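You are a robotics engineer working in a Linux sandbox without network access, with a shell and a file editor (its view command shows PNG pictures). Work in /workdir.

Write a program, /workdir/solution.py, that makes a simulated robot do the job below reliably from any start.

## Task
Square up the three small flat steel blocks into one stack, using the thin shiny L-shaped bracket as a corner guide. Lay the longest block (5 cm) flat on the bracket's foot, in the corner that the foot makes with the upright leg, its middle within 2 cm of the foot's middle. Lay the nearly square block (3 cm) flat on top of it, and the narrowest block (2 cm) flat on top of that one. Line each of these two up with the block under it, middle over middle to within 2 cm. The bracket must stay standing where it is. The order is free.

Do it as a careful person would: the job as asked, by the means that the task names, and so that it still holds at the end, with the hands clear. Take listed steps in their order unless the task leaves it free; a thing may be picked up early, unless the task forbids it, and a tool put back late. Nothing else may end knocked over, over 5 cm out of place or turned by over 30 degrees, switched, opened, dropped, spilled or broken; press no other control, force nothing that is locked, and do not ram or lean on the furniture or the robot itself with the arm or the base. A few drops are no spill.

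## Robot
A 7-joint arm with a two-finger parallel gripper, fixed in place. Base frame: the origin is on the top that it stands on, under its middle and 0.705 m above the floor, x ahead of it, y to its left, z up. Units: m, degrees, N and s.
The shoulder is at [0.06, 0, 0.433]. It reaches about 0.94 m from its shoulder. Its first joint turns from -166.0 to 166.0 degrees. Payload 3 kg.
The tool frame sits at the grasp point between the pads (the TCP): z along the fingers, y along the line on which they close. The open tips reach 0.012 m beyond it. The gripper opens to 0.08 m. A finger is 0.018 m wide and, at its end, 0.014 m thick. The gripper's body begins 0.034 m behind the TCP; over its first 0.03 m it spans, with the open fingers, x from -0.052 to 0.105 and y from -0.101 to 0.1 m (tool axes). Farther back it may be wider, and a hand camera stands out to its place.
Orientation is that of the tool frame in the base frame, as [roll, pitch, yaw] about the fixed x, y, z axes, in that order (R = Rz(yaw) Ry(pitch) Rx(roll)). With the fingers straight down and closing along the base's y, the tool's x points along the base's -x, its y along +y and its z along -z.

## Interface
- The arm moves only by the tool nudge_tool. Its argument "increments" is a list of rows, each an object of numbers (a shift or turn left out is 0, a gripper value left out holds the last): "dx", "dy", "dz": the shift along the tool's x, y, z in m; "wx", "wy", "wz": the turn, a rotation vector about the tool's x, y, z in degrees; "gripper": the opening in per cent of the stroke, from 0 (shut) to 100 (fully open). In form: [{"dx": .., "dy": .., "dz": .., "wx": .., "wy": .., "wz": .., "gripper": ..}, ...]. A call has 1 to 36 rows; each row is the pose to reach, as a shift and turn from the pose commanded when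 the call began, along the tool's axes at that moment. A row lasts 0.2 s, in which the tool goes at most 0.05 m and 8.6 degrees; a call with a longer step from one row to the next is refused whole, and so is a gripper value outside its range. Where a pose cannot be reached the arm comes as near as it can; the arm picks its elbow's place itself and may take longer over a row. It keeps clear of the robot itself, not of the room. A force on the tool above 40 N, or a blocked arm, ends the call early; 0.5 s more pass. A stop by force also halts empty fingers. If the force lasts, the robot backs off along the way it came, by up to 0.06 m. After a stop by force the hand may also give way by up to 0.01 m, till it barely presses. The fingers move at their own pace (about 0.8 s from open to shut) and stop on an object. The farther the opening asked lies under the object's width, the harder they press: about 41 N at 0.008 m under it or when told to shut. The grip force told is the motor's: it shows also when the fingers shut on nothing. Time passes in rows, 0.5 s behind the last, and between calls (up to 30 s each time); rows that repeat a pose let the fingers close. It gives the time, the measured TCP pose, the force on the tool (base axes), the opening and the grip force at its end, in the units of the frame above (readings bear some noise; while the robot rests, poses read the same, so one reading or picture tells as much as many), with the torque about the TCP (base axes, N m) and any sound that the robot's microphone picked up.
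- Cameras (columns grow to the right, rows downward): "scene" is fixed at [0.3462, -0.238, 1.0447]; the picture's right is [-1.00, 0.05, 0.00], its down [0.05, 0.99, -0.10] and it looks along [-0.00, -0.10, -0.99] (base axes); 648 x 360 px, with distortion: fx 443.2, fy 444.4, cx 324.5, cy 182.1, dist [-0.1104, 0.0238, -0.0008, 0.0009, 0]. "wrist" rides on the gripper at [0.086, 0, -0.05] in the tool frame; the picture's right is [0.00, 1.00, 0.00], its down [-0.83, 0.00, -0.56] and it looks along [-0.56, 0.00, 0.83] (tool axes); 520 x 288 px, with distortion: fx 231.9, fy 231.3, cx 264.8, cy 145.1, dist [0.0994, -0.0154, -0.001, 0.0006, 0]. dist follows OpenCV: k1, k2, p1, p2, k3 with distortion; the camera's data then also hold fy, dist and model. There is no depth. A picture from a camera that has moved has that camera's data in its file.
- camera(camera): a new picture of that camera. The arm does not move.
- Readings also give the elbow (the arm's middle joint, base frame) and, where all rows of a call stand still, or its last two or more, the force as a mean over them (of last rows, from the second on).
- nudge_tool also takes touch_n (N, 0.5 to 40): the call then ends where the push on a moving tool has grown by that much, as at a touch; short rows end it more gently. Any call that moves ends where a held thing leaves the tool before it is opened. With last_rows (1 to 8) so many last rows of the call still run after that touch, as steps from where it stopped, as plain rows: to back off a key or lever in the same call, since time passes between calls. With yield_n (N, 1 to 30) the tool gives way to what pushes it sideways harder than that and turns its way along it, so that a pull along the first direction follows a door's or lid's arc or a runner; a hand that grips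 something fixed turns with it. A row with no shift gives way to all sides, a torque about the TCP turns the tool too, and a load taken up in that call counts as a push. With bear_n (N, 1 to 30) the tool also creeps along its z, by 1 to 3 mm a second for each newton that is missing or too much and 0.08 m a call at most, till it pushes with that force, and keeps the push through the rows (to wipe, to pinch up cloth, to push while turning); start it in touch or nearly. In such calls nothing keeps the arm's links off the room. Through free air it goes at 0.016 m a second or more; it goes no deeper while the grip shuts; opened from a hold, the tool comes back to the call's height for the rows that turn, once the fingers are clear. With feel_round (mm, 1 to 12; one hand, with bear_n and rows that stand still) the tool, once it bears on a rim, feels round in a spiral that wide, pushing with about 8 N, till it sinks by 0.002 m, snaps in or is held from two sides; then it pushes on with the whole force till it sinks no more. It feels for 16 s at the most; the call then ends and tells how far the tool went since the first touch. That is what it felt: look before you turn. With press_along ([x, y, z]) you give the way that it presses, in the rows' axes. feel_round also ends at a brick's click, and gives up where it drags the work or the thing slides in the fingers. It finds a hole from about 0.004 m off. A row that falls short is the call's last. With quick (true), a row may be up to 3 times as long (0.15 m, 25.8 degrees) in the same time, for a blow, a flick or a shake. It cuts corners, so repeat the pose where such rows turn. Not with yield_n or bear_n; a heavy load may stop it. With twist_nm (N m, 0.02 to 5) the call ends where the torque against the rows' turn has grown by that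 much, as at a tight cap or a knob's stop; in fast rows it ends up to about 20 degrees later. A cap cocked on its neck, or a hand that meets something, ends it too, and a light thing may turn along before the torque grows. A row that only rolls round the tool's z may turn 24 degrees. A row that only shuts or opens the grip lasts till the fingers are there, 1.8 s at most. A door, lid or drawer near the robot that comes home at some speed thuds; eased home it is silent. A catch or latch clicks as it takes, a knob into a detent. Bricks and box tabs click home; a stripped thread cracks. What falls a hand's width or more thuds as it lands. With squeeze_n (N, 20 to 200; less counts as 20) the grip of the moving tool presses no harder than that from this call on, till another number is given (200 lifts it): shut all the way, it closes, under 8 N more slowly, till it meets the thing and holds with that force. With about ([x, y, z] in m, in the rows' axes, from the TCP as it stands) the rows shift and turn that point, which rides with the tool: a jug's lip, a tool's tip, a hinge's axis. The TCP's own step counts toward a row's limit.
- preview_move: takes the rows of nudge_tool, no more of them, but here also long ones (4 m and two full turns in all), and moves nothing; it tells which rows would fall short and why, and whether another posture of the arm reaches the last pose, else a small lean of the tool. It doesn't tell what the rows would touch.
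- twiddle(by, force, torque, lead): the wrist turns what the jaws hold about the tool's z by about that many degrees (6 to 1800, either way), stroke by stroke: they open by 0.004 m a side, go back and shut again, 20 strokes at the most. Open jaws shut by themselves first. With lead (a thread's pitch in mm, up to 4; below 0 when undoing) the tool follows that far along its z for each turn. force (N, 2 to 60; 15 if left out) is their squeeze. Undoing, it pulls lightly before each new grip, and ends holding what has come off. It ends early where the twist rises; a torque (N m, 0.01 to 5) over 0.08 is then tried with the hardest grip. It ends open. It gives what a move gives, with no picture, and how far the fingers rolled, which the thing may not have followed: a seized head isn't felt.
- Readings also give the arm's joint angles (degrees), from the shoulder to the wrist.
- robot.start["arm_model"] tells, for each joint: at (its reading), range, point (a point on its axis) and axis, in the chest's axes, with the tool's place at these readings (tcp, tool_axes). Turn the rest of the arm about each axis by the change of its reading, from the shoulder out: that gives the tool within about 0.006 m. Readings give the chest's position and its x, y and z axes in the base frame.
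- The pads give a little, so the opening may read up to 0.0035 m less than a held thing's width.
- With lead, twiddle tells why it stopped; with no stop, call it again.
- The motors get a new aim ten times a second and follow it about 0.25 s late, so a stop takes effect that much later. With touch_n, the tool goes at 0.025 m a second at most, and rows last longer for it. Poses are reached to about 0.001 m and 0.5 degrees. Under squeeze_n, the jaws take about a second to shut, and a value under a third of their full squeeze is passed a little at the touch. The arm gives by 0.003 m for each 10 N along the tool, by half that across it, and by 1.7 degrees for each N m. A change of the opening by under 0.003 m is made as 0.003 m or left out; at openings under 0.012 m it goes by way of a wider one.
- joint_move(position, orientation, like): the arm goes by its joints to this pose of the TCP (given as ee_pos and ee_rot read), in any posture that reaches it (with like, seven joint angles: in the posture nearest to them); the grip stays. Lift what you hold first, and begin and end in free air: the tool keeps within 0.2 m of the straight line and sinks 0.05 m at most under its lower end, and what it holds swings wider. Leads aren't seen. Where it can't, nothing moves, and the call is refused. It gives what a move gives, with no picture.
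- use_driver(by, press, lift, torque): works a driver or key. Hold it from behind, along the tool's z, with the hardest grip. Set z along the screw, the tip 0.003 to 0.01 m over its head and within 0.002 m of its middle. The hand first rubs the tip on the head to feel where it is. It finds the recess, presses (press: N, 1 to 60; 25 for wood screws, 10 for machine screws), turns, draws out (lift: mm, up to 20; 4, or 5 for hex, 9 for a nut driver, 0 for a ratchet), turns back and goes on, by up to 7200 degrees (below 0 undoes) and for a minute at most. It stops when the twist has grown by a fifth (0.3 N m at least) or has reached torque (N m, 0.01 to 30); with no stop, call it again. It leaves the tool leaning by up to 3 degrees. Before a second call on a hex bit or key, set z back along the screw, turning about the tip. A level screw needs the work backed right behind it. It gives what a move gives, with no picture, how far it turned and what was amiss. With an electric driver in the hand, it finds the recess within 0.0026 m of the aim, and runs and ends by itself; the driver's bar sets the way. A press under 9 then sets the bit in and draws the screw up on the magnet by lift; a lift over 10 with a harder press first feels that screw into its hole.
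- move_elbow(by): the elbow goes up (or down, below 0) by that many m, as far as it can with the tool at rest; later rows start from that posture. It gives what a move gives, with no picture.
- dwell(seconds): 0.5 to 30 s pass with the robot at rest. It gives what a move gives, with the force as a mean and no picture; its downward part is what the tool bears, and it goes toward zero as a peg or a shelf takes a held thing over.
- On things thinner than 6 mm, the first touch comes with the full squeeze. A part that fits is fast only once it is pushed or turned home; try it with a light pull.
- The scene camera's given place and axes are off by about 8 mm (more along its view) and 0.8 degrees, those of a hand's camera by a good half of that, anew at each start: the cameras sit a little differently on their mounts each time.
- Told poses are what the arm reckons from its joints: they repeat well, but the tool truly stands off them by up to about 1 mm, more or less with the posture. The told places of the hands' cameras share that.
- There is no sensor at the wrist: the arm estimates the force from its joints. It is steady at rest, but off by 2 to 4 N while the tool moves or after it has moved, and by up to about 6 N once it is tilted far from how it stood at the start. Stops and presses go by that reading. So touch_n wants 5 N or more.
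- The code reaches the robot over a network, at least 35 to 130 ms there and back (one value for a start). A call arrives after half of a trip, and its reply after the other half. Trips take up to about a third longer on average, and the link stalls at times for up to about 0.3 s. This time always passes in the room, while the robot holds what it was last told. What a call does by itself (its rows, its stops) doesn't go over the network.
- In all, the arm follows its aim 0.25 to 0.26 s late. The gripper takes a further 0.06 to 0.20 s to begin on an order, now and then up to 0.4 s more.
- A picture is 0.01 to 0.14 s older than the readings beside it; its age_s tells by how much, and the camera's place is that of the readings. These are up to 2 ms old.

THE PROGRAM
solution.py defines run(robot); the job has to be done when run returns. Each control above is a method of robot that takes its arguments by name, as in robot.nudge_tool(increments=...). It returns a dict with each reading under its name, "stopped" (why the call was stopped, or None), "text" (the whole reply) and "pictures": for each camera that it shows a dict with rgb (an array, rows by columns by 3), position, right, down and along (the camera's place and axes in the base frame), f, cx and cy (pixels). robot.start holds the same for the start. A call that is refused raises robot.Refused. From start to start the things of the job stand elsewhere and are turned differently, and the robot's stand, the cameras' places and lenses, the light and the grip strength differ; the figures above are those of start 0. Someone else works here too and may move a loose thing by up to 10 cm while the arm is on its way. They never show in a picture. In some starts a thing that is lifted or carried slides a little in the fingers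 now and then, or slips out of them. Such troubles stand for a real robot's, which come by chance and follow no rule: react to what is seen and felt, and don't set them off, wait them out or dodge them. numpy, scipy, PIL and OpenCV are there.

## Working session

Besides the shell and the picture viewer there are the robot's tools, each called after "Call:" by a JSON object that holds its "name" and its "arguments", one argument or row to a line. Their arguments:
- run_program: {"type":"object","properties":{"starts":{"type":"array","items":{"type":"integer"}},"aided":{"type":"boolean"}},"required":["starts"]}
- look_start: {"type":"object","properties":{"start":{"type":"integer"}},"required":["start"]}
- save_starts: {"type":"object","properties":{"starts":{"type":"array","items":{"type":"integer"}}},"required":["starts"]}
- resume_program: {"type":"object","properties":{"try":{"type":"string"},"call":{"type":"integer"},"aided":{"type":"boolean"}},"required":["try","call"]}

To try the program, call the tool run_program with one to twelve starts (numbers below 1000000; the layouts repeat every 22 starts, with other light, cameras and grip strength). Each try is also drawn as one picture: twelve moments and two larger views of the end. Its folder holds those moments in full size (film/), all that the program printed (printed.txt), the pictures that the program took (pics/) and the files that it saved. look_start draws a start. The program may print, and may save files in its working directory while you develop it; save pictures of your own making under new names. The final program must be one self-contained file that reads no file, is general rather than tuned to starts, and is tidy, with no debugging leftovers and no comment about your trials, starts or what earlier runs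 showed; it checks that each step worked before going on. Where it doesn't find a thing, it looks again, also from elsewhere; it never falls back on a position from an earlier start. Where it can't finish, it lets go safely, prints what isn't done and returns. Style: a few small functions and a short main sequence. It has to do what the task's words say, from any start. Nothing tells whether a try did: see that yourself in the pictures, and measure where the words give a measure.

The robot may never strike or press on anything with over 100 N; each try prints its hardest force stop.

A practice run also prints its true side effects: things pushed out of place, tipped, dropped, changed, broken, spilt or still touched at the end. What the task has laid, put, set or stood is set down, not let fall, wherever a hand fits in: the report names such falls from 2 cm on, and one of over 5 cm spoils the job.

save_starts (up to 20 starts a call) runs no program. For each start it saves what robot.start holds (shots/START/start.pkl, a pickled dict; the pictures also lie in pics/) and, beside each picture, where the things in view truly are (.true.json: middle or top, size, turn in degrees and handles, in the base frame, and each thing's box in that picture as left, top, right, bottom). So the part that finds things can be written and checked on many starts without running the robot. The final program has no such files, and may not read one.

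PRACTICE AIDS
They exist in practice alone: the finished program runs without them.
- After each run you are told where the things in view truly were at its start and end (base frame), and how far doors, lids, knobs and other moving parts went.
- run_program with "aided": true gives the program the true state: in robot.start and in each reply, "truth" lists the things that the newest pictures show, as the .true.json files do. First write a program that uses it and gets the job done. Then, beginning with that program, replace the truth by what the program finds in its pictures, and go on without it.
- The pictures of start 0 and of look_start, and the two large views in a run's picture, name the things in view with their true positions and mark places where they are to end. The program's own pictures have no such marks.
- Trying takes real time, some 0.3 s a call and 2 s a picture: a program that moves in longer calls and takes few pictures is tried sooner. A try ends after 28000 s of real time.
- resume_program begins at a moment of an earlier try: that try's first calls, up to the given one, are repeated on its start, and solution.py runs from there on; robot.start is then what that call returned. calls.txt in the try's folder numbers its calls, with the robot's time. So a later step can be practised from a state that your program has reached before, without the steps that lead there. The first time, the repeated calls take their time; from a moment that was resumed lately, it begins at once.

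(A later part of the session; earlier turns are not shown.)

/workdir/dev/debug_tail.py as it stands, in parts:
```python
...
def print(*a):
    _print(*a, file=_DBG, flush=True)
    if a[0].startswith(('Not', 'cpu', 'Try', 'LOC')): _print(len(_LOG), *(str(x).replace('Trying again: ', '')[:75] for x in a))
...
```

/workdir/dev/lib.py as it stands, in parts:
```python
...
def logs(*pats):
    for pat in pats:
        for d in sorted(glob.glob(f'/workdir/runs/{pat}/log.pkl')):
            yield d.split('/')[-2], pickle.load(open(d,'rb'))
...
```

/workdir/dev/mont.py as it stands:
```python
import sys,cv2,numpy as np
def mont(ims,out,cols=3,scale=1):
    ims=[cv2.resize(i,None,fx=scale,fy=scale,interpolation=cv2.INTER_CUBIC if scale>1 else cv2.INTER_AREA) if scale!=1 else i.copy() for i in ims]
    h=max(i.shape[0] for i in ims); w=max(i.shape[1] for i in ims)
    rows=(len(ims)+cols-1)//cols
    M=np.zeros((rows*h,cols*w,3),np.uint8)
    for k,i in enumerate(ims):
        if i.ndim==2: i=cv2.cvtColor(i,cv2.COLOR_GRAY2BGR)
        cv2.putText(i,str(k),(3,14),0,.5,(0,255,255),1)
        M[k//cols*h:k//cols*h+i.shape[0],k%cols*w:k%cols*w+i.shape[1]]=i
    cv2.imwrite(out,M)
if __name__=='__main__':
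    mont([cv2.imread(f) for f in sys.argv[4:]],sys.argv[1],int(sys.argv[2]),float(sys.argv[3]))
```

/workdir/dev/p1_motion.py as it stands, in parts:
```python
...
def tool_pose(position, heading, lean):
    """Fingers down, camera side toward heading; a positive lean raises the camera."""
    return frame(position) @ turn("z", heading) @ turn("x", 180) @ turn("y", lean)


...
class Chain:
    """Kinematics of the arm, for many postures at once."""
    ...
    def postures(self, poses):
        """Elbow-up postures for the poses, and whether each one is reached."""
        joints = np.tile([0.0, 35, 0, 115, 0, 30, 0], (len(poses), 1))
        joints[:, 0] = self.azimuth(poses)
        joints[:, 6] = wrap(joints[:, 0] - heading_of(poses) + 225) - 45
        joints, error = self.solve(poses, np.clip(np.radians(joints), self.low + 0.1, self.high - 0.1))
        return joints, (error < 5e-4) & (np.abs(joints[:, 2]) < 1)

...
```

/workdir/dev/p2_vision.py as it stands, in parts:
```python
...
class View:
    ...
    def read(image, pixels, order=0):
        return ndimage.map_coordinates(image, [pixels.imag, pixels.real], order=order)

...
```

```bash
cd /workdir/runs; cat 014_start41/debug.txt | cut -c1-300 | head -110
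```

```text
  pic 0 t=6.3 at [ 0.628 -0.079  0.19 ] h 180 lean 0 ['look_at', 'find', 'survey']
     seen [('bracket', '[0.7654 -0.3814 0.0000] yaw 0.7', '0.53 0.59', False)]
     seen [('5 cm block', '[0.7196 -0.0775 0.0000] yaw -65.4', '0.94 1.00', True), ('5 cm block', '[0.8031 0.0846 0.0000] yaw 18.5', '0.87 0.70', False)]
  pic 1 t=8.3 at [0.723 0.089 0.19 ] h 180 lean 0 ['look_at', 'find', 'survey']
     seen [('bracket', '[0.8156 0.0913 0.0000] yaw -162.7', '0.85 1.00', True)]
     seen [('5 cm block', '[0.7210 -0.0775 0.0000] yaw -65.4', '0.92 1.00', True), ('2 cm block', '[1.0212 0.2001 0.0000] yaw 3.6', '0.56 1.00', False), ('2 cm block', '[0.8780 0.2093 0.0000] yaw 22.1', '0.47 1.00', False)]
  pic 2 t=12.4 at [ 0.32  -0.104  0.25 ] h 180 lean 20 ['look_at', 'find', 'survey']
     seen [('2 cm block', '[0.3549 -0.1074 0.0000] yaw -38.9', '0.95 1.00', True), ('3 cm block', '[0.2803 0.0386 0.0000] yaw -17.9', '0.75 1.00', True)]
  pic 3 t=16.7 at [0.799 0.034 0.125] h -163 lean 0 ['look_at', 'circle', 'calibrate']
  pic 4 t=19.6 at [0.778 0.045 0.125] h -73 lean 0 ['look_at', 'circle', 'calibrate']
  pic 5 t=22.8 at [0.818 0.04  0.125] h 17 lean 20 ['look_at', 'circle', 'calibrate']
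  pic 6 t=30.9 at [0.758 0.108 0.125] h 107 lean 0 ['look_at', 'circle', 'calibrate']
     refit bracket n=4 support 0.92 moved [ 2.3 -1.5  0. ] 1.8
     seen [('5 cm block', '[1.0436 0.1728 0.0000] yaw 92.3', '0.75 0.55', False)]
     seen [('5 cm block', '[0.8903 0.2074 0.0000] yaw -69.6', '0.82 0.55', False), ('3 cm block', '[0.7182 -0.0677 0.0000] yaw 23.2', '0.73 0.57', False)]
     seen [('5 cm block', '[0.7196 -0.0762 0.0000] yaw -65.4', '0.90 0.71', False), ('5 cm block', '[0.8109 0.2092 0.0000] yaw 0.0', '0.78 0.51', False), ('5 cm block', '[0.8689 -0.1507 0.0000] yaw 1.2', '0.71 0.51', False)]
MOUNT [ 0.0008 -0.001  -0.0035] [0.8129 0.0920 0.0000] yaw -160.9
  pic 7 t=33.3 at [ 0.698 -0.004  0.19 ] h 107 lean 0 ['look_at', 'follow', 'find']
     seen [('5 cm block', '[0.7189 -0.0756 0.0000] yaw -64.6', '0.88 1.00', True)]
PLAN 5 cm block from [0.7189 -0.0756 0.0000] yaw -64.6 to [0.8153 0.0928 0.0025] yaw 19.1 aside False span 0.035 lean 20 offset [0. 0.] cost 0.00
  pic 8 t=40.2 at [ 0.719 -0.076  0.125] h -65 lean 20 ['confirm', 'pick', 'move_next']
     refit 5 cm block n=1 support 0.94 moved [1.4 0.6 0. ] -0.9
  pic 9 t=45.2 at [ 0.72  -0.077  0.045] h -65 lean 20 ['confirm', 'pick', 'move_next']
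     refit 5 cm block n=1 support 0.88 moved [-0.7 -0.4  0. ] 0.1
     lower touch=False z 0.0154 goal 0.0154 F [-0.7, 2.2, -0.4]
     STOP nudge_tool 52.9 [0.7188, -0.076, 0.0765] stopped in row 4: the held thing left the tool; the commanded pose is now the measured one None
Trying again: stopped in row 4: the held thing left the tool; the commanded pose is now the measured one
  pic 10 t=58.7 at [0.816 0.093 0.125] h 19 lean 0 ['look_at', 'circle', 'review']
  pic 11 t=61.8 at [0.805 0.054 0.125] h -71 lean 0 ['look_at', 'circle', 'review']
  pic 12 t=64.8 at [0.782 0.081 0.125] h -161 lean 0 ['look_at', 'circle', 'review']
  pic 13 t=67.9 at [0.783 0.116 0.125] h 109 lean 0 ['look_at', 'circle', 'review']
     refit stack n=4 support 0.91 moved [0.  0.3 0. ] -0.4
REVIEW 0 []
  pic 14 t=70.0 at [ 0.693 -0.003  0.19 ] h 109 lean 0 ['look_at', 'follow', 'find']
     seen [('5 cm block', '[0.7198 -0.0766 0.0000] yaw -64.4', '0.94 1.00', True)]
PLAN 5 cm block from [0.7198 -0.0766 0.0000] yaw -64.4 to [0.8154 0.0924 0.0025] yaw 18.8 aside False span 0.035 lean 20 offset [-0.01  0.  ] cost 0.30
  pic 15 t=76.3 at [ 0.715 -0.068  0.125] h -64 lean 20 ['confirm', 'pick', 'move_next']
     refit 5 cm block n=1 support 0.97 moved [0.8 0.1 0. ] -0.7
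  pic 16 t=81.3 at [ 0.716 -0.068  0.045] h -65 lean 20 ['confirm', 'pick', 'move_next']
     refit 5 cm block n=1 support 0.97 moved [-0.2  0.2  0. ] 0.5
     lower touch=False z 0.0154 goal 0.0154 F [-0.3, 1.5, -0.7]
     STOP nudge_tool 89.8 [0.7156, -0.068, 0.1249] stopped in row 7: the held thing left the tool; the commanded pose is now the measured one None
Trying again: stopped in row 7: the held thing left the tool; the commanded pose is now the measured one
     lower touch=True z 0.0144 goal 0.0104 F [-1.4, 0.4, 0.4]
     STOP nudge_tool 102.7 [0.6695, -0.0803, 0.0145] stopped in row 1: the force on the tool passed its limit at 40 N (the readings are from after the stop); the commanded pose is now the measured one None
Trying again: stopped in row 1: the force on the tool passed its limit at 40 N (the readings are from after the stop); the commanded pose is now the measured one
  pic 17 t=110.7 at [0.816 0.093 0.125] h 19 lean 0 ['look_at', 'circle', 'review']
  pic 18 t=113.7 at [0.805 0.054 0.125] h -71 lean 0 ['look_at', 'circle', 'review']
  pic 19 t=116.8 at [0.782 0.081 0.125] h -161 lean 0 ['look_at', 'circle', 'review']
  pic 20 t=119.8 at [0.783 0.116 0.125] h 109 lean 0 ['look_at', 'circle', 'review']
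     refit stack n=4 support 0.90 moved [ 0. -0.  0.] 0.1
REVIEW 0 []
  pic 21 t=122.8 at [ 0.655 -0.007  0.19 ] h 109 lean 0 ['look_at', 'follow', 'find']
     seen [('5 cm block', '[0.7194 -0.0770 0.0000] yaw -63.0', '0.93 1.00', True)]
PLAN 5 cm block from [0.7194 -0.0770 0.0000] yaw -63.0 to [0.8153 0.0925 0.0025] yaw 18.8 aside False span 0.035 lean 20 offset [-0.01  0.  ] cost 0.30
  pic 22 t=129.1 at [ 0.715 -0.068  0.125] h -63 lean 20 ['confirm', 'pick', 'move_next']
     refit 5 cm block n=1 support 0.95 moved [1.9 0.1 0. ] 0.4
  pic 23 t=134.1 at [ 0.716 -0.07   0.045] h -63 lean 20 ['confirm', 'pick', 'move_next']
     refit 5 cm block n=1 support 0.98 moved [-1.  0.  0.] -0.6
     lower touch=False z 0.0154 goal 0.0154 F [0.7, 0.3, 0.4]
  pic 24 t=145.6 at [0.777 0.08  0.125] h 19 lean 20 ['check_load', 'move_next', 'run']
     refit top face n=1 support 0.70 moved [-0.  -0.   0.2] 0.0
     refit stack n=1 support 0.80 moved [ 0.3 -0.   0. ] -0.7
     lower touch=True z 0.0177 goal 0.0127 F [-2.6, 0.5, -0.1]
  pic 25 t=161.8 at [0.816 0.093 0.125] h 19 lean 0 ['look_at', 'circle', 'review']
  pic 26 t=164.7 at [0.805 0.054 0.125] h -71 lean 0 ['look_at', 'circle', 'review']
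  pic 27 t=167.8 at [0.782 0.081 0.125] h -161 lean 0 ['look_at', 'circle', 'review']
  pic 28 t=170.9 at [0.783 0.116 0.125] h 109 lean 0 ['look_at', 'circle', 'review']
     refit stack n=4 support 0.86 moved [-0.8  0.2  0. ] -0.2
     refit top face n=4 support 0.91 moved [ 0.  -0.1  0. ] 0.6
REVIEW 1 [array([ 1.3, -0.1,  0. ])]
  pic 29 t=176.2 at [ 0.295 -0.005  0.19 ] h 109 lean 35 ['look_at', 'follow', 'find']
     seen [('3 cm block', '[0.2813 0.0420 0.0000] yaw -17.1', '0.94 1.00', True), ('2 cm block', '[0.3544 -0.1063 0.0000] yaw -39.4', '0.93 0.56', False)]
PLAN 3 cm block from [0.2813 0.0420 0.0000] yaw 162.9 to [0.8162 0.0926 0.0115] yaw 18.6 aside False span 0.035 lean 30 offset [-0.006  0.   ] cost 0.55
  pic 30 t=179.8 at [0.287 0.04  0.125] h 163 lean 30 ['confirm', 'pick', 'move_next']
     refit 3 cm block n=1 support 0.89 moved [0.5 0.7 0. ] 0.2
  pic 31 t=184.8 at [0.286 0.04  0.046] h 163 lean 30 ['confirm', 'pick', 'move_next']
     refit 3 cm block n=1 support 0.90 moved [-3.  -0.2  0. ] 2.0
     lower touch=False z 0.0159 goal 0.0159 F [-0.1, 0.3, 1.6]
  pic 32 t=203.6 at [0.782 0.081 0.125] h 19 lean 30 ['check_load', 'move_next', 'run']
     refit top face n=1 support 0.98 moved [1.3 0.  0.3] 0.0
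     refit stack n=1 support 0.87 moved [0.7 0.5 0. ] -0.0
     lower touch=True z 0.0292 goal 0.0221 F [-1.7, -0.6, -1.3]
  pic 33 t=219.6 at [0.816 0.093 0.125] h 19 lean 0 ['look_at', 'circle', 'review']
  pic 34 t=222.7 at [0.806 0.054 0.125] h -71 lean 0 ['look_at', 'circle', 'review']
  pic 35 t=225.7 at [0.783 0.081 0.125] h -161 lean 0 ['look_at', 'circle', 'review']
  pic 36 t=228.8 at [0.784 0.116 0.125] h 109 lean 0 ['look_at', 'circle', 'review']
     refit stack n=4 support 0.86 moved [-0.   0.3  0. ] 0.2
     refit top face n=4 support 0.87 moved [ 0.8 -0.1  0. ] -0.1
     refit top face n=4 support 0.80 moved [0.3 0.3 0. ] -0.4
REVIEW 2 [array([ 1.1, -0.7, -0. ]), array([-0.2, -0.2, -0. ])]
  pic 37 t=234.4 at [ 0.354 -0.104  0.19 ] h 109 lean 20 ['look_at', 'follow', 'find']
     seen [('2 cm block', '[0.3542 -0.1053 0.0000] yaw -36.5', '0.81 1.00', True)]
PLAN 2 cm block from [0.3542 -0.1053 0.0000] yaw 143.5 to [0.8163 0.0924 0.0205] yaw 18.8 aside False span 0.035 lean 20 offset [-0.004  0.   ] cost 0.30
  pic 38 t=237.3 at [ 0.357 -0.108  0.125] h 144 lean 20 ['confirm', 'pick', 'move_next']
     refit 2 cm block n=1 support 0.88 moved [-0.1  0.3  0. ] -1.9
  pic 39 t=242.3 at [ 0.357 -0.108  0.045] h 142 lean 20 ['confirm', 'pick', 'move_next']
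     refit 2 cm block n=1 support 0.88 moved [-1.2 -0.2  0. ] -0.6
     lower touch=False z 0.0154 goal 0.0154 F [1.3, 0.4, -1.0]
     STOP joint_move 256.3 [0.7187, 0.0519, 0.1251] the held thing left the tool; the commanded pose is now the measured one None
Trying again: the held thing left the tool; the commanded pose is now the measured one
     lower touch=True z 0.0147 goal 0.0104 F [0.1, 2.0, 0.5]
  pic 40 t=280.1 at [0.817 0.093 0.125] h 19 lean 0 ['look_at', 'circle', 'review']
  pic 41 t=283.1 at [0.806 0.054 0.125] h -71 lean 0 ['look_at', 'circle', 'review']
  pic 42 t=286.1 at [0.783 0.081 0.125] h -161 lean 0 ['look_at', 'circle', 'review']
  pic 43 t=289.2 at [0.784 0.116 0.125] h 109 lean 0 ['look_at', 'circle', 'review']
     refit stack n=4 support 0.87 moved [-0.1  0.1  0. ] 0.4
     refit top face n=4 support 0.88 moved [ 0.1 -0.   0. ] -0.1
     refit top face n=4 support 0.82 moved [-0.   0.5  0. ] 0.1
REVIEW 2 [array([ 1.2, -1.2,  0. ]), array([-0.3, -0.2,  0. ])]
```

```bash
cd /workdir/runs; sed -n 110,200p 014_start41/debug.txt | cut -c1-300; head -c 600 014_start41/calls.txt; grep -n "" 014_start41/calls.txt | sed -n 75,110p | cut -c1-220
```

```text
REVIEW 2 [array([ 1.2, -1.2,  0. ]), array([-0.3, -0.2,  0. ])]
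  pic 44 t=294.7 at [ 0.359 -0.077  0.19 ] h 109 lean 20 ['look_at', 'follow', 'find']
  pic 45 t=297.8 at [ 0.329 -0.091  0.125] h -161 lean 0 ['look_at', 'follow', 'find']
  pic 46 t=301.5 at [ 0.371 -0.111  0.125] h -71 lean 0 ['look_at', 'follow', 'find']
  pic 47 t=304.0 at [ 0.391 -0.069  0.125] h 19 lean 0 ['look_at', 'follow', 'find']
     seen [('2 cm block', '[0.1290 -0.0442 0.0000] yaw -12.1', '0.56 0.78', False)]
LOCATE 2 cm block [0.3316 -0.1385 0.0088] yaw -137.0 tilt 89 support 0.33
  pic 48 t=313.3 at [0.387 0.026 0.19 ] h 109 lean 0 ['look_at', 'find', 'survey']
  pic 49 t=332.3 at [-0.211 -0.263  0.25 ] h -141 lean -15 ['look_at', 'find', 'survey']
  pic 50 t=342.4 at [ 0.807 -0.012  0.25 ] h -31 lean 0 ['look_at', 'find', 'survey']
     seen [('2 cm block', '[0.7149 0.0520 0.0000] yaw -26.7', '0.74 1.00', True), ('2 cm block', '[0.8095 0.2008 0.0000] yaw 82.9', '0.53 1.00', False)]
PLAN 2 cm block from [0.7149 0.0520 0.0000] yaw -26.7 to [0.8164 0.0923 0.0205] yaw 19.2 aside False span 0.035 lean 10 offset [0. 0.] cost 0.25
  pic 51 t=346.3 at [0.715 0.052 0.125] h -27 lean 10 ['confirm', 'pick', 'move_next']
     refit 2 cm block n=1 support 0.46 moved [0.4 0.5 0. ] 6.5
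Trying again: the 2 cm block is not where it was
  pic 52 t=348.8 at [0.784 0.017 0.19 ] h -27 lean 0 ['look_at', 'follow', 'find']
     seen [('2 cm block', '[0.7115 0.0532 0.0000] yaw -19.7', '0.65 1.00', False), ('2 cm block', '[0.8076 0.2031 0.0000] yaw -88.2', '0.53 1.00', False)]
  pic 53 t=356.6 at [0.729 0.081 0.125] h 63 lean 0 ['look_at', 'follow', 'find']
  pic 54 t=359.4 at [0.685 0.067 0.125] h 153 lean 0 ['look_at', 'follow', 'find']
     seen [('2 cm block', '[0.7188 0.0509 0.0000] yaw -17.5', '0.75 1.00', True)]
PLAN 2 cm block from [0.7188 0.0509 0.0000] yaw 162.5 to [0.8164 0.0923 0.0205] yaw 19.2 aside False span 0.035 lean 10 offset [0. 0.] cost 0.25
  pic 55 t=362.3 at [0.719 0.051 0.125] h 162 lean 10 ['confirm', 'pick', 'move_next']
     refit 2 cm block n=1 support 0.78 moved [4.7 0.6 0. ] -0.4
  pic 56 t=367.5 at [0.714 0.052 0.044] h 162 lean 10 ['confirm', 'pick', 'move_next']
     refit 2 cm block n=1 support 0.55 moved [-5.9  0.1  0. ] -1.4
     lower touch=False z 0.0144 goal 0.0144 F [0.3, 0.5, 0.1]
     STOP joint_move 377.9 [0.7454, 0.0622, 0.123] the held thing left the tool; the commanded pose is now the measured one None
Trying again: the held thing left the tool; the commanded pose is now the measured one
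  pic 57 t=383.6 at [0.817 0.093 0.125] h 19 lean 0 ['look_at', 'circle', 'review']
  pic 58 t=386.5 at [0.806 0.054 0.125] h -71 lean 0 ['look_at', 'circle', 'review']
  pic 59 t=389.6 at [0.783 0.081 0.125] h -161 lean 0 ['look_at', 'circle', 'review']
  pic 60 t=392.8 at [0.784 0.116 0.125] h 109 lean 0 ['look_at', 'circle', 'review']
     refit stack n=4 support 0.85 moved [-0.  -0.1  0. ] -0.4
     refit top face n=4 support 0.87 moved [ 0.  -0.3  0. ] 0.2
     refit top face n=4 support 0.82 moved [0.2 0.1 0. ] -0.1
REVIEW 2 [array([ 1. , -1.2,  0. ]), array([-0.3,  0.2,  0. ])]
  pic 61 t=394.8 at [0.72  0.135 0.19 ] h 109 lean 0 ['look_at', 'follow', 'find']
     seen [('2 cm block', '[0.8803 0.2152 0.0000] yaw 20.9', '0.60 1.00', False), ('2 cm block', '[0.8182 0.2059 0.0000] yaw -93.4', '0.52 1.00', False)]
  pic 62 t=398.0 at [0.714 0.051 0.125] h -161 lean 0 ['look_at', 'follow', 'find']
  pic 63 t=401.0 at [0.756 0.031 0.125] h -71 lean 0 ['look_at', 'follow', 'find']
  pic 64 t=404.0 at [0.776 0.073 0.125] h 19 lean 0 ['look_at', 'follow', 'find']
LOCATE 2 cm block [0.7486 0.0461 0.0169] yaw -36.2 tilt 90 support 0.81
Trying again: there is no way to move the 2 cm block
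  pic 65 t=407.2 at [0.821 0.072 0.19 ] h 19 lean 0 ['look_at', 'follow', 'find']
     seen [('2 cm block', '[0.3694 0.3590 0.0000] yaw 1.2', '0.47 0.88', False)]
  pic 66 t=414.4 at [0.738 0.077 0.125] h 109 lean 0 ['look_at', 'follow', 'find']
  pic 67 t=417.5 at [0.718 0.035 0.125] h -161 lean 0 ['look_at', 'follow', 'find']
  pic 68 t=420.6 at [0.76  0.015 0.125] h -71 lean 0 ['look_at', 'follow', 'find']
LOCATE 2 cm block [0.7541 0.0533 0.0167] yaw -36.0 tilt 90 support 0.80
Trying again: there is no way to move the 2 cm block
  pic 69 t=423.4 at [ 0.78  -0.019  0.19 ] h -71 lean 0 ['look_at', 'follow', 'find']
  pic 70 t=426.2 at [0.785 0.064 0.125] h 19 lean 0 ['look_at', 'follow', 'find']
  pic 71 t=433.5 at [0.743 0.084 0.125] h 109 lean 0 ['look_at', 'follow', 'find']
  pic 72 t=436.6 at [0.723 0.042 0.125] h -161 lean 0 ['look_at', 'follow', 'find']
LOCATE 2 cm block [0.7485 0.0458 0.0167] yaw -36.8 tilt 90 support 0.87
Trying again: there is no way to move the 2 cm block
  pic 73 t=439.7 at [0.676 0.02  0.19 ] h -161 lean 0 ['look_at', 'follow', 'find']
     seen [('2 cm block', '[0.8742 0.2159 0.0000] yaw 23.3', '0.49 0.81', False)]
  pic 74 t=442.8 at [0.759 0.015 0.125] h -71 lean 0 ['look_at', 'follow', 'find']
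  pic 75 t=445.7 at [0.779 0.057 0.125] h 19 lean 0 ['look_at', 'follow', 'find']
  pic 76 t=453.0 at [0.737 0.077 0.125] h 109 lean 0 ['look_at', 'follow', 'find']
LOCATE 2 cm block [0.7485 0.0461 0.0168] yaw -37.2 tilt 90 support 0.82
Trying again: there is no way to move the 2 cm block
  pic 77 t=455.9 at [0.723 0.119 0.19 ] h 109 lean 0 ['look_at', 'follow', 'find']
     seen [('2 cm block', '[0.8808 0.2140 0.0000] yaw 20.2', '0.63 1.00', False), ('2 cm block', '[0.8250 0.2141 0.0000] yaw -1.0', '0.59 0.89', False), ('2 cm block', '[0.7525 0.0440 0.0000] yaw 23.8', '0.58 1.00', False), ('2 cm block', '[0.9099 0.2339 0.0000] yaw -61.9', '0.52 0.60', False)]
  pic 78 t=459.1 at [0.718 0.035 0.125] h -161 lean 0 ['look_at', 'follow', 'find']
  pic 79 t=462.2 at [0.759 0.015 0.125] h -71 lean 0 ['look_at', 'follow', 'find']
  pic 80 t=465.3 at [0.779 0.057 0.125] h 19 lean 0 ['look_at', 'follow', 'find']
LOCATE 2 cm block [0.7486 0.0463 0.0168] yaw -36.9 tilt 90 support 0.81
Trying again: there is no way to move the 2 cm block
  pic 81 t=468.4 at [0.821 0.072 0.19 ] h 19 lean 0 ['look_at', 'follow', 'find']
     seen [('2 cm block', '[0.7411 0.0470 0.0000] yaw -74.1', '0.60 1.00', False)]
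  pic 82 t=475.7 at [0.738 0.077 0.125] h 109 lean 0 ['look_at', 'follow', 'find']
  pic 83 t=478.7 at [0.718 0.035 0.125] h -161 lean 0 ['look_at', 'follow', 'find']
  pic 84 t=481.8 at [0.76  0.015 0.125] h -71 lean 0 ['look_at', 'follow', 'find']
LOCATE 2 cm block [0.7486 0.0459 0.0170] yaw -34.4 tilt 90 support 0.82
Trying again: there is no way to move the 2 cm block
  pic 85 t=484.7 at [ 0.774 -0.027  0.19 ] h -71 lean 0 ['look_at', 'follow', 'find']
     seen [('2 cm block', '[1.0485 0.3422 0.0000] yaw -90.9', '0.47 0.88', False)]
  pic 86 t=487.6 at [0.78  0.057 0.125] h 19 lean 0 ['look_at', 'follow', 'find']
  pic 87 t=494.9 at [0.738 0.077 0.125] h 109 lean 0 ['look_at', 'follow', 'find']
  pic 88 t=497.9 at [0.718 0.035 0.125] h -161 lean 0 ['look_at', 'follow', 'find']
LOCATE 2 cm block [0.7485 0.0460 0.0169] yaw -36.7 tilt 90 support 0.84
Trying again: there is no way to move the 2 cm block
  pic 89 t=501.1 at [0.676 0.021 0.19 ] h -161 lean 0 ['look_at', 'follow', 'find']
     seen [('2 cm block', '[0.7643 0.0539 0.0000] yaw -71.8', '0.55 0.91', False), ('2 cm block', '[0.8773 0.2100 0.0000] yaw 22.7', '0.42 1.00', False)]
  pic 90 t=504.1 at [0.76  0.015 0.125] h -71 lean 0 ['look_at', 'follow', 'find']
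  pic 91 t=507.1 at [0.779 0.057 0.125] h 19 lean 0 ['look_at', 'follow', 'find']
  pic 92 t=514.3 at [0.738 0.077 0.125] h 109 lean 0 ['look_at', 'follow', 'find']
LOCATE 2 cm block [0.7483 0.0461 0.0168] yaw -36.4 tilt 90 support 0.82
Trying again: there is no way to move the 2 cm block
1 0.8 s nudge_tool
2 0.8 s camera
3 4.7 s joint_move
4 6.3 s joint_move
5 6.3 s camera
6 8.3 s joint_move
7 8.4 s camera
8 11.2 s joint_move
9 12.4 s joint_move
10 12.5 s camera
11 14.6 s joint_move
12 16.7 s joint_move
13 16.8 s camera
14 19.6 s joint_move
15 19.7 s camera
16 22.8 s joint_move
17 22.8 s camera
18 25.1 s joint_move
19 30.9 s joint_move
20 30.9 s camera
21 33.3 s joint_move
22 33.3 s camera
23 34.7 s nudge_tool
24 40.2 s joint_move
25 40.2 s camera
26 41.2 s nudge_tool
27 45.2 s nudge_tool
28 45.2 s camera
29 46.2 s nudge_tool
30 48.2 s nudge_tool
31 50.1 s nudge_tool
32 51.8 s75:75 122.8 s joint_move
76:76 122.8 s camera
77:77 124.4 s nudge_tool
78:78 129.1 s joint_move
79:79 129.2 s camera
80:80 130.2 s nudge_tool
81:81 134.1 s nudge_tool
82:82 134.2 s camera
83:83 135.2 s nudge_tool
84:84 136.9 s nudge_tool
85:85 138.7 s nudge_tool
86:86 139.8 s nudge_tool
87:87 141.8 s nudge_tool
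88:88 144.2 s joint_move
89:89 145.6 s joint_move
90:90 145.6 s camera
91:91 146.8 s nudge_tool
92:92 151.8 s nudge_tool
93:93 153.1 s nudge_tool
94:94 155.4 s nudge_tool
95:95 156.4 s nudge_tool
96:96 158.3 s nudge_tool
97:97 159.5 s nudge_tool
98:98 161.0 s joint_move
99:99 161.8 s joint_move
100:100 161.9 s camera
101:101 164.7 s joint_move
102:102 164.8 s camera
103:103 167.8 s joint_move
104:104 167.8 s camera
105:105 170.9 s joint_move
106:106 170.9 s camera
107:107 173.8 s joint_move
108:108 175.5 s joint_move
109:109 176.2 s joint_move
110:110 176.3 s camera
```

View /workdir/runs/014_start30/film.png

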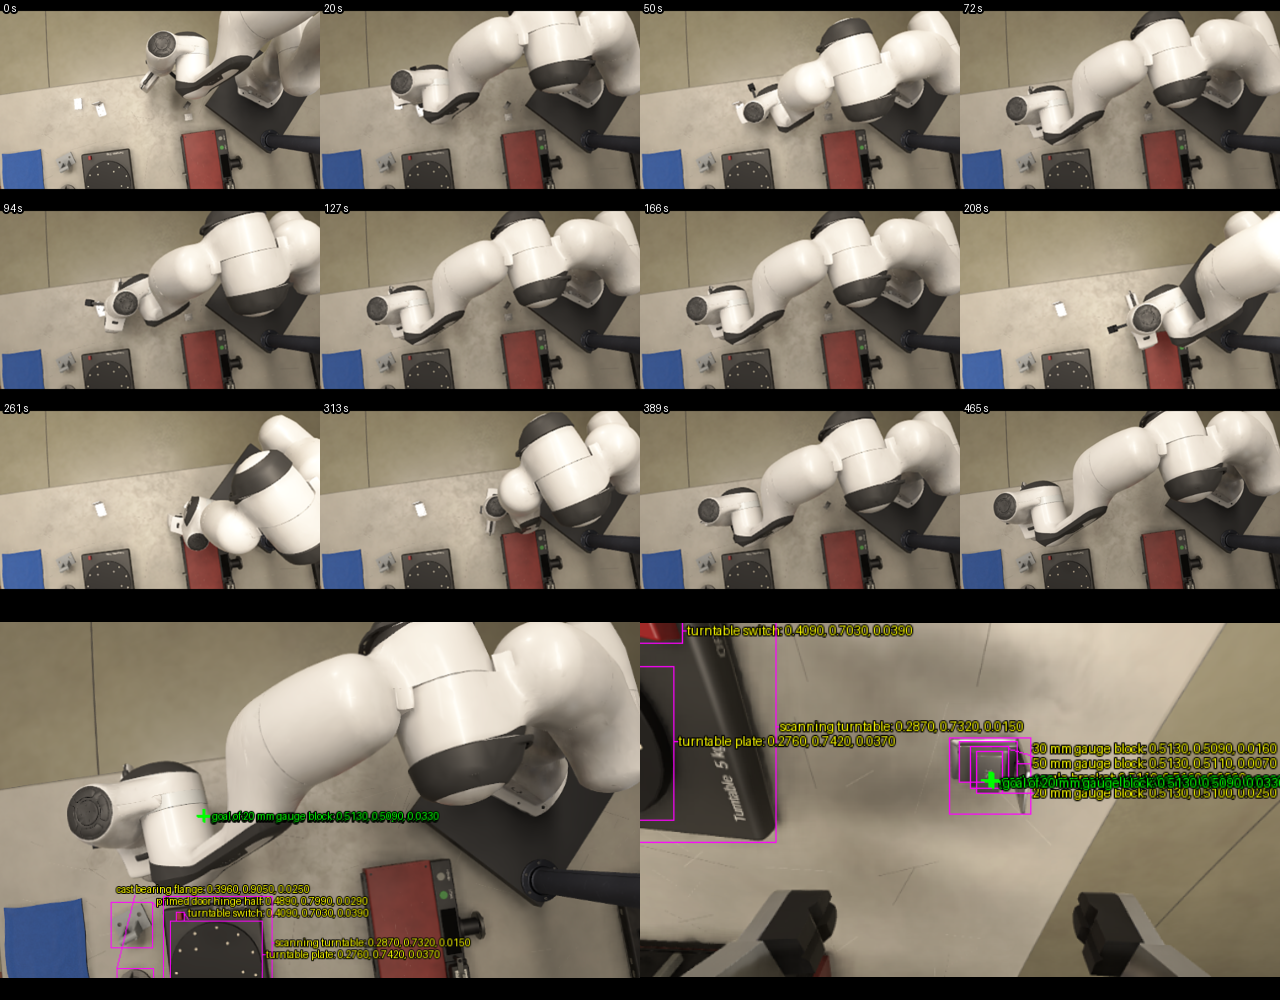

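```bash
cd /workdir; cat > /tmp/a.py <<'E'
exec(open('/workdir/dev/lib.py').read())
for name, L in logs('014_start30'):
    seen={}
    for e in L:
        for t in e['truth'] or []: seen[t['name']]=t
    for t in seen.values(): print({k:v for k,v in t.items() if k not in('box',)})
    e=L[23]; print(e['reply'])
    e=L[49]; print(e['reply'])
    mont([L[i]['pic']['rgb'] for i in (0,21,22,23,29,49)],'/tmp/m.png',3) if False else None
    import numpy as np
    im=np.vstack([np.hstack([L[i]['pic']['rgb'] for i in r]) for r in ((0,21,22),(23,29,49))])
    cv2.imwrite('/tmp/m.png',im[...,::-1])
E
python3 /tmp/a.py; sed -n 50,62p runs/014_start41/calls.txt
```

```text
{'name': '50 mm gauge block', 'centre': [0.513, 0.511, 0.007], 'size': [0.05, 0.035, 0.009], 'yaw': -35.0, 'tilt': 0, 'foot_top_z': [0.003, 0.012]}
{'name': 'angle bracket', 'centre': [0.511, 0.512, 0.03], 'size': [0.06, 0.04, 0.06], 'yaw': 146.0, 'tilt': 0, 'foot_top_z': [0.0, 0.06]}
{'name': '30 mm gauge block', 'centre': [0.513, 0.509, 0.016], 'size': [0.03, 0.035, 0.009], 'yaw': -35.0, 'tilt': 0, 'foot_top_z': [0.012, 0.021]}
{'name': '20 mm gauge block', 'centre': [0.513, 0.51, 0.025], 'size': [0.02, 0.035, 0.009], 'yaw': -35.0, 'tilt': 0, 'foot_top_z': [0.021, 0.03]}
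{'name': 'scanner power key', 'centre': [0.009, 0.289, 0.07], 'handles': [[0.009, 0.289, 0.072]], 'moves': 'slides', 'axis': [0.0, 0.0, -1.0], 'now': -0.0, 'shut_open': [0.0, 0.002]}
{'name': 'scanner scan key', 'centre': [-0.019, 0.317, 0.07], 'handles': [[-0.019, 0.317, 0.072]], 'moves': 'slides', 'axis': [0.0, 0.0, -1.0], 'now': -0.0, 'shut_open': [0.0, 0.002]}
{'name': 'red scanner panel', 'centre': [-0.049, 0.403, 0.05], 'size': [0.241, 0.32, 0.1], 'yaw': 45.0, 'tilt': 0, 'foot_top_z': [0.0, 0.1]}
{'name': 'lens shutter', 'centre': [0.049, 0.483, 0.037], 'handles': [[0.038, 0.507, 0.037]], 'moves': 'slides', 'axis': [-0.71, 0.71, 0.0], 'now': 0.0, 'shut_open': [0.0, 0.034]}
{'name': 'battery latch', 'centre': [-0.141, 0.432, 0.106], 'handles': [[-0.145, 0.437, 0.111]], 'moves': 'turns', 'axis': [0.0, 0.0, -1.0], 'pivot': [-0.118, 0.409, 0.1], 'now': 0.0, 'shut_open': [0.0, 90.0]}
{'name': 'battery pack', 'centre': [-0.155, 0.446, 0.084], 'size': [0.038, 0.084, 0.03], 'yaw': 45.0, 'tilt': 0, 'foot_top_z': [0.069, 0.099]}
{'name': 'turntable switch', 'centre': [0.409, 0.703, 0.039], 'handles': [[0.409, 0.703, 0.04]], 'moves': 'slides', 'axis': [0.71, 0.71, 0.0], 'now': 0.0, 'shut_open': [0.0, 0.018]}
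{'name': 'primed door hinge half', 'centre': [0.489, 0.799, 0.029], 'size': [0.08, 0.069, 0.057], 'yaw': 65.0, 'tilt': 0, 'foot_top_z': [0.0, 0.057]}
{'name': 'scanning turntable', 'centre': [0.287, 0.732, 0.015], 'size': [0.22, 0.25, 0.03], 'yaw': 45.0, 'tilt': 0, 'foot_top_z': [0.0, 0.03]}
{'name': 'turntable plate', 'centre': [0.276, 0.742, 0.037], 'moves': 'turns', 'axis': [0.0, 0.0, 1.0], 'pivot': [0.276, 0.742, 0.037], 'now': 0.0, 'shut_open': [0.0, 360.0]}
{'name': 'cast bearing flange', 'centre': [0.396, 0.905, 0.025], 'size': [0.08, 0.08, 0.05], 'yaw': 45.0, 'tilt': 0, 'foot_top_z': [0.0, 0.05]}
{'name': 'microfibre cloth', 'centre': [0.622, 0.972, 0.003], 'corners': [[0.622, 1.109, 0.003], [0.483, 0.968, 0.004], [0.624, 0.828, 0.003], [0.763, 0.968, 0.003]], 'top_z': 0.004, 'own_corners': [[0.624, 0.828, 0.003], [0.763, 0.968, 0.003], [0.622, 1.109, 0.003], [0.483, 0.968, 0.004]], 'lies_open': 1.0}
{'stopped': None, 'text': "t: 142.1\nee_pos: [0.1688, 0.2907, 0.0454]\nee_rot: [-180.0, -20.1, -59.4]\nft_force: [-0.7, -0.8, 2.0]\nft_torque: [0.09, 0.18, 0.03]\nwidth: 0.0587\ngrasp_force: 0.1\njoint angles: [85.9, 32.8, -14.0, 152.3, -37.0, 11.9, -10.2]\nelbow: [0.0972, 0.236, 0.6551]\njoints allow a turn about the tool's z of: [110.0, -20.0]\nchest position: [0.0002, 0.0001, 0.4329]\nchest axes: [[1.0, 0.0, 0.0], [0.0, 1.0, 0.0], [0.0, 0.0, 1.0]]", 't': 142.1, 'ee_pos': [0.1688, 0.2907, 0.0454], 'ee_rot': [-180.0, -20.1, -59.4], 'ft_force': [-0.7, -0.8, 2.0], 'ft_torque': [0.09, 0.18, 0.03], 'width': 0.0587, 'grasp_force': 0.1, 'joint angles': [85.9, 32.8, -14.0, 152.3, -37.0, 11.9, -10.2], 'elbow': [0.0972, 0.236, 0.6551], "joints allow a turn about the tool's z of": [110.0, -20.0], 'chest position': [0.0002, 0.0001, 0.4329], 'chest axes': [[1.0, 0.0, 0.0], [0.0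, 1.0, 0.0], [0.0, 0.0, 1.0]]}
{'stopped': None, 'text': "t: 296.6\nee_pos: [0.1656, 0.2951, 0.0434]\nee_rot: [180.0, -0.2, -59.7]\nft_force: [-0.7, -0.5, 1.9]\nft_torque: [0.26, -0.14, 0.0]\nwidth: 0.0587\ngrasp_force: 0.1\njoint angles: [70.0, 35.5, 0.9, 160.2, 2.3, -15.6, -51.8]\nelbow: [0.1439, 0.236, 0.642]\njoints allow a turn about the tool's z of: [30.0, -10.0]\nchest position: [0.0002, 0.0001, 0.4329]\nchest axes: [[1.0, 0.0, 0.0], [0.0, 1.0, 0.0], [0.0, 0.0, 1.0]]", 't': 296.6, 'ee_pos': [0.1656, 0.2951, 0.0434], 'ee_rot': [180.0, -0.2, -59.7], 'ft_force': [-0.7, -0.5, 1.9], 'ft_torque': [0.26, -0.14, 0.0], 'width': 0.0587, 'grasp_force': 0.1, 'joint angles': [70.0, 35.5, 0.9, 160.2, 2.3, -15.6, -51.8], 'elbow': [0.1439, 0.236, 0.642], "joints allow a turn about the tool's z of": [30.0, -10.0], 'chest position': [0.0002, 0.0001, 0.4329], 'chest axes': [[1.0, 0.0, 0.0], [0.0, 1.0, 0.0], [0.0, 0.0, 1.0]]}
50 81.3 s nudge_tool
51 81.4 s camera
52 82.4 s nudge_tool
53 84.3 s nudge_tool
54 86.3 s nudge_tool
55 87.9 s nudge_tool
56 89.8 s nudge_tool
57 92.3 s joint_move
58 93.5 s joint_move
59 98.5 s nudge_tool
60 99.4 s nudge_tool
61 101.8 s nudge_tool
62 102.7 s nudge_tool
```

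View /tmp/m.png

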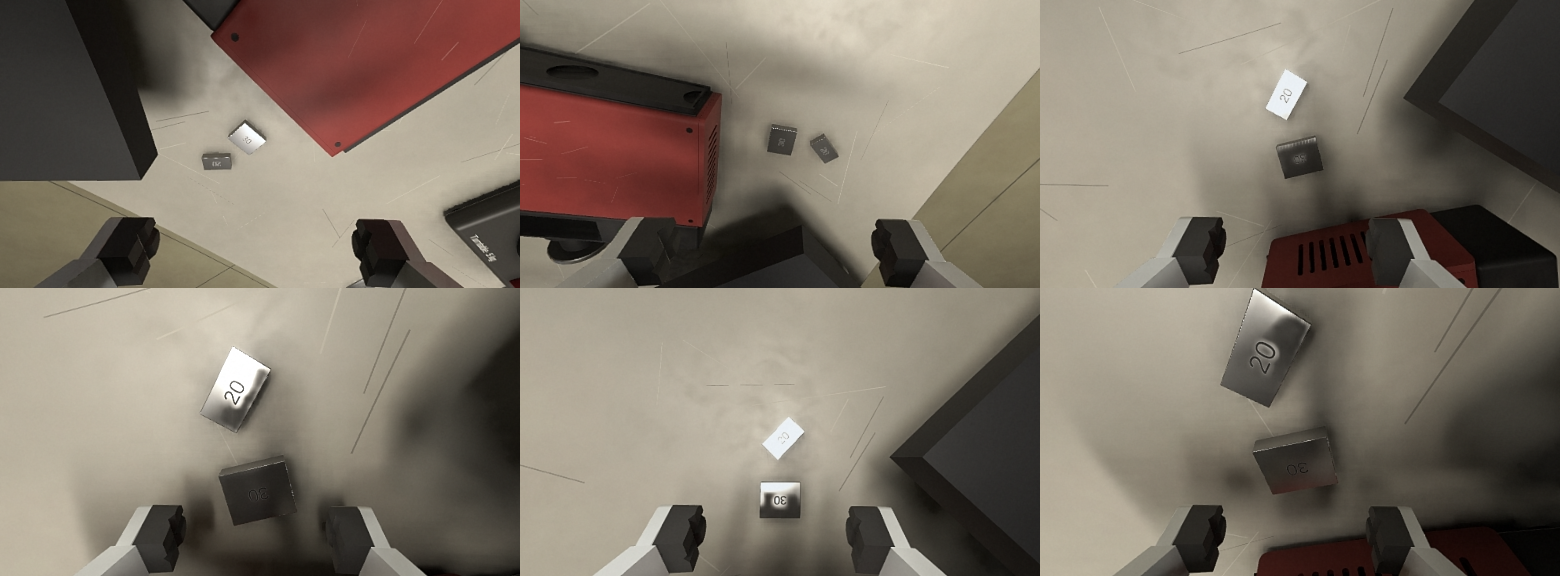

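```bash
cd /workdir; cat > /tmp/a.py <<'E'
exec(open('/workdir/dev/lib.py').read())
st=pickle.load(open(glob.glob('shots/*/start.pkl')[0],'rb'))
print(st['arm_model'])
ch=Chain(st)
rs=np.arange(0.76,1.05,0.01)
for z in (0.016,0.06,0.125):
  print('z',z)
  for lean in (-30,-20,0,20,30,40,50):
    row=[]
    for rel in range(-180,180,15):
        poses=np.array([tool_pose([0.06+r,0,z],rel,lean) for r in rs])
        j,ok=ch.postures(poses)
        row.append(int(round(100*rs[ok].max())) if ok.any() else 0)
    print(f'{lean:4d}',' '.join(f'{v:3d}' for v in row))
print('    ',' '.join(f'{v:3d}' for v in range(-180,180,15)))
E
python3 /tmp/a.py; grep -v "seen\|refit" runs/014_start32/debug.txt | head -40 | cut -c1-200;  grep  "seen\|PLAN" runs/014_start38/debug.txt | head -20 | cut -c1-200
```

```text
{'at': [32.53, 9.43, 0.29, 135.69, -0.09, 34.87, 32.91], 'range': [[-164.0, 164.0], [-99.0, 99.0], [-164.0, 164.0], [6.0, 174.0], [-164.0, 164.0], [-33.0, 179.0], [-209.0, 119.0]], 'point': [[0.06, 0.0, 0.0], [0.06, 0.0, 0.0], [0.1036, 0.0278, 0.3118], [0.172, 0.0719, 0.2983], [0.4133, 0.2278, 0.0304], [0.4133, 0.2278, 0.0304], [0.4872, 0.2756, -0.0766]], 'axis': [[0.0, 0.0, 1.0], [-0.5377, 0.8431, 0.0], [0.1381, 0.0881, 0.9865], [-0.542, 0.8404, 0.0008], [0.4802, 0.3105, -0.8203], [-0.5431, 0.8397, -0.0001], [0.0002, 0.0, -1.0]], 'slides': [False, False, False, False, False, False, False], 'tcp': [0.4873, 0.2756, -0.1766], 'tool_axes': [[-1.0, 0.0003, -0.0002], [0.0003, 1.0, 0.0], [0.0002, 0.0, -1.0]]}
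z 0.016
 -30  84  84  83  82  80  78  76   0   0   0   0   0   0   0   0   0   0   0  76  78  80  82  83  84
 -20  82  82  82  81  80  78  77   0   0   0   0   0   0   0   0   0   0   0  77  78  80  81  82  82
   0  77  77  77  77  77  77  77  77  77  77  77  77  77  77  77  76  77  77  77  77  77  77  77  77
  20   0   0   0   0   0   0  77  78  80  81  82  82  82  82  81  81  80  78  77   0   0   0   0   0
  30   0   0   0   0   0   0  76  78  80  82  83  83  84  83  81  82  80  78  76   0   0   0   0   0
  40   0   0   0   0   0   0   0  78  81  83  84  84  84  84  80  83  81  78   0   0   0   0   0   0
  50   0   0   0   0   0   0   0  77  80  83  84  83  83  82  76  83  80  77   0   0   0   0   0   0
z 0.06
 -30  85  85  85  83  82  80  77   0   0   0   0   0   0   0   0   0   0   0  77  80  82  83  85  85
 -20  84  84  83  82  81  80  78  76   0   0   0   0   0   0   0   0   0  76  78  80  81  82  83  84
   0  78  78  78  78  78  78  78  78  78  78  78  78  78  78  78  77  78  78  78  78  78  78  78  78
  20   0   0   0   0   0  76  78  80  81  82  83  84  84  84  83  82  81  80  78  76   0   0   0   0
  30   0   0   0   0   0   0  77  80  82  83  85  85  85  85  84  83  82  80  77   0   0   0   0   0
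  40   0   0   0   0   0   0  76  79  82  84  86  86  86  86  83  84  82  79  76   0   0   0   0   0
  50   0   0   0   0   0   0   0  79  82  85  86  86  86  85  80  85  82  79   0   0   0   0   0   0
z 0.125
 -30  87  87  86  85  83  81  79  76   0   0   0   0   0   0   0   0   0  76  79  81  83  85  86  87
 -20  85  85  85  84  82  81  79  77  76   0   0   0   0   0   0   0   0  77  79  81  82  84  85  85
   0  80  80  80  80  80  80  80  80  80  80  80  80  80  80  80  77  80  80  80  80  80  80  80  80
  20   0   0   0   0  76  77  79  81  82  84  85  85  85  85  85  84  82  81  79  77  76   0   0   0
  30   0   0   0   0   0  76  79  81  83  85  86  87  87  87  86  85  83  81  79  76   0   0   0   0
  40   0   0   0   0   0   0  78  81  84  86  88  88  89  88  85  86  84  81  78   0   0   0   0   0
  50   0   0   0   0   0   0  77  81  84  87  88  89  89  89  83  87  84  81  77   0   0   0   0   0
     -180 -165 -150 -135 -120 -105 -90 -75 -60 -45 -30 -15   0  15  30  45  60  75  90 105 120 135 150 165
  pic 0 t=6.0 at [0.788 0.017 0.19 ] h -180 lean 0 ['look_at', 'find', 'survey']
  pic 1 t=8.3 at [0.657 0.103 0.19 ] h -180 lean 0 ['look_at', 'follow', 'find']
  pic 2 t=10.7 at [ 0.53  -0.087  0.19 ] h -180 lean 0 ['look_at', 'follow', 'find']
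  pic 3 t=14.5 at [0.694 0.137 0.125] h 85 lean 0 ['look_at', 'circle', 'calibrate']
  pic 4 t=17.5 at [0.711 0.153 0.125] h 175 lean 0 ['look_at', 'circle', 'calibrate']
  pic 5 t=20.8 at [0.688 0.07  0.125] h -95 lean 0 ['look_at', 'circle', 'calibrate']
  pic 6 t=23.8 at [0.778 0.146 0.125] h -5 lean 0 ['look_at', 'circle', 'calibrate']
MOUNT [-0.0007 -0.0019  0.0038] [0.7361 0.0995 0.0000] yaw 85.6
  pic 7 t=26.3 at [ 0.891 -0.001  0.19 ] h -5 lean 20 ['look_at', 'follow', 'find']
PLAN 5 cm block from [0.8802 0.0041 0.0000] yaw -69.0 to [0.7359 0.0970 0.0025] yaw -94.4 aside False span 0.035 lean 40 offset [-0.01  0.  ] cost 2.80
  pic 8 t=31.5 at [0.874 0.012 0.125] h -54 lean 40 ['confirm', 'pick', 'move_next']
  pic 9 t=36.7 at [0.873 0.011 0.046] h -54 lean 40 ['confirm', 'pick', 'move_next']
Trying again: the 5 cm block is not where it was
  pic 10 t=42.3 at [ 0.88  -0.002  0.19 ] h -74 lean 20 ['look_at', 'follow', 'find']
Trying again: there is no way to move the 5 cm block
  pic 11 t=45.0 at [0.916 0.016 0.19 ] h -54 lean 35 ['look_at', 'follow', 'find']
Trying again: there is no way to move the 5 cm block
  pic 12 t=47.3 at [0.914 0.016 0.19 ] h -54 lean 35 ['look_at', 'follow', 'find']
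Trying again: there is no way to move the 5 cm block
  pic 13 t=49.5 at [0.914 0.016 0.19 ] h -54 lean 35 ['look_at', 'follow', 'find']
Trying again: there is no way to move the 5 cm block
  pic 14 t=51.7 at [0.914 0.017 0.19 ] h -54 lean 35 ['look_at', 'follow', 'find']
Trying again: there is no way to move the 5 cm block
  pic 15 t=53.8 at [0.914 0.017 0.19 ] h -54 lean 35 ['look_at', 'follow', 'find']
Trying again: there is no way to move the 5 cm block
  pic 16 t=56.0 at [0.914 0.016 0.19 ] h -54 lean 35 ['look_at', 'follow', 'find']
Trying again: there is no way to move the 5 cm block
  pic 17 t=58.2 at [0.914 0.016 0.19 ] h -54 lean 35 ['look_at', 'follow', 'find']
Trying again: there is no way to move the 5 cm block
  pic 18 t=60.4 at [0.914 0.016 0.19 ] h -54 lean 35 ['look_at', 'follow', 'find']
Trying again: there is no way to move the 5 cm block
  pic 19 t=62.6 at [0.914 0.016 0.19 ] h -54 lean 35 ['look_at', 'follow', 'find']
Trying again: there is no way to move the 5 cm block
  pic 20 t=64.8 at [0.914 0.016 0.19 ] h -54 lean 35 ['look_at', 'follow', 'find']
Trying again: there is no way to move the 5 cm block
  pic 21 t=67.0 at [0.914 0.016 0.19 ] h -54 lean 35 ['look_at', 'follow', 'find']
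Trying again: there is no way to move the 5 cm block
  pic 22 t=69.2 at [0.914 0.016 0.19 ] h -54 lean 35 ['look_at', 'follow', 'find']
Trying again: there is no way to move the 5 cm block
  pic 23 t=71.4 at [0.914 0.017 0.19 ] h -54 lean 35 ['look_at', 'follow', 'find']
     seen [('bracket', '[0.6513 -0.3484 0.0000] yaw 136.2', '0.65 0.90', False), ('bracket', '[0.6829 -0.3166 0.0000] yaw 134.9', '0.48 0.68', False), ('bracket', '[0.5048 -0.7160 0.0000] yaw 143.6', 
     seen [('5 cm block', '[0.5339 -0.6724 0.0000] yaw -11.1', '0.84 1.00', True), ('5 cm block', '[0.6438 -0.3579 0.0000] yaw -44.9', '0.68 0.84', False), ('3 cm block', '[0.7001 -0.4194 0.0000] yaw 
     seen [('2 cm block', '[0.7002 -0.4022 0.0000] yaw -24.1', '0.56 1.00', False), ('5 cm block', '[0.5410 -0.2937 0.0000] yaw -39.4', '0.49 1.00', False)]
     seen [('2 cm block', '[0.7017 -0.4042 0.0000] yaw -25.4', '0.60 1.00', False)]
     seen [('bracket', '[0.8942 -0.0996 0.0000] yaw -44.9', '0.58 0.82', False), ('bracket', '[0.8317 -0.3285 0.0000] yaw 16.0', '0.42 1.00', False)]
     seen [('5 cm block', '[0.7039 -0.4140 0.0000] yaw 64.4', '0.58 1.00', False)]
     seen [('bracket', '[0.2394 -0.3022 0.0000] yaw -178.0', '0.95 1.00', True), ('bracket', '[0.3506 -0.5779 0.0000] yaw 139.1', '0.76 0.79', False), ('bracket', '[0.3113 -0.5377 0.0000] yaw 50.3', '
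     seen [('2 cm block', '[0.2900 -0.4415 0.0000] yaw 5.4', '0.83 1.00', True), ('3 cm block', '[0.2595 -0.1760 0.0000] yaw 90.4', '0.90 0.51', False), ('5 cm block', '[0.5603 -0.2940 0.0000] yaw -44
     seen [('2 cm block', '[0.2891 -0.4383 0.0000] yaw 6.5', '0.95 1.00', False), ('3 cm block', '[0.2606 -0.1695 0.0000] yaw 90.4', '0.86 1.00', True), ('5 cm block', '[0.2304 -0.2960 0.0000] yaw 2.7
     seen [('3 cm block', '[0.2565 -0.1711 0.0000] yaw -89.3', '0.92 1.00', False), ('2 cm block', '[0.2886 -0.4424 0.0000] yaw 5.7', '0.87 1.00', True), ('3 cm block', '[0.4466 -0.6712 0.0000] yaw 47
     seen [('3 cm block', '[0.2590 -0.1702 0.0000] yaw 89.2', '0.85 1.00', True)]
     seen [('3 cm block', '[0.2579 -0.1681 0.0000] yaw -89.4', '0.89 0.98', False), ('2 cm block', '[0.2898 -0.4416 0.0000] yaw 3.9', '0.93 1.00', True)]
     seen [('2 cm block', '[0.2873 -0.4393 0.0000] yaw 6.0', '0.85 0.91', True)]
     seen [('5 cm block', '[0.5308 -0.6716 0.0000] yaw -11.3', '0.90 1.00', True)]
PLAN 5 cm block from [0.5308 -0.6716 0.0000] yaw 168.7 to [0.2364 -0.3030 0.0025] yaw -177.9 aside False span 0.035 lean -30 offset [0.01 0.  ] cost 1.25
     seen [('5 cm block', '[0.6058 -0.7110 0.0000] yaw -12.5', '0.92 1.00', True), ('5 cm block', '[0.6377 -1.0250 0.0000] yaw 36.6', '0.52 1.00', False), ('5 cm block', '[0.8530 -0.7904 0.0000] yaw 4
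     seen [('5 cm block', '[0.6050 -0.7109 0.0000] yaw -13.1', '0.89 1.00', True), ('3 cm block', '[0.4724 -0.7096 0.0000] yaw 43.5', '0.44 1.00', False)]
     seen [('5 cm block', '[0.6048 -0.7107 0.0000] yaw -13.4', '0.94 1.00', True)]
     seen [('5 cm block', '[0.6054 -0.7110 0.0000] yaw -12.8', '0.91 1.00', True)]
     seen [('5 cm block', '[0.6049 -0.7108 0.0000] yaw -13.5', '0.92 1.00', True)]
```

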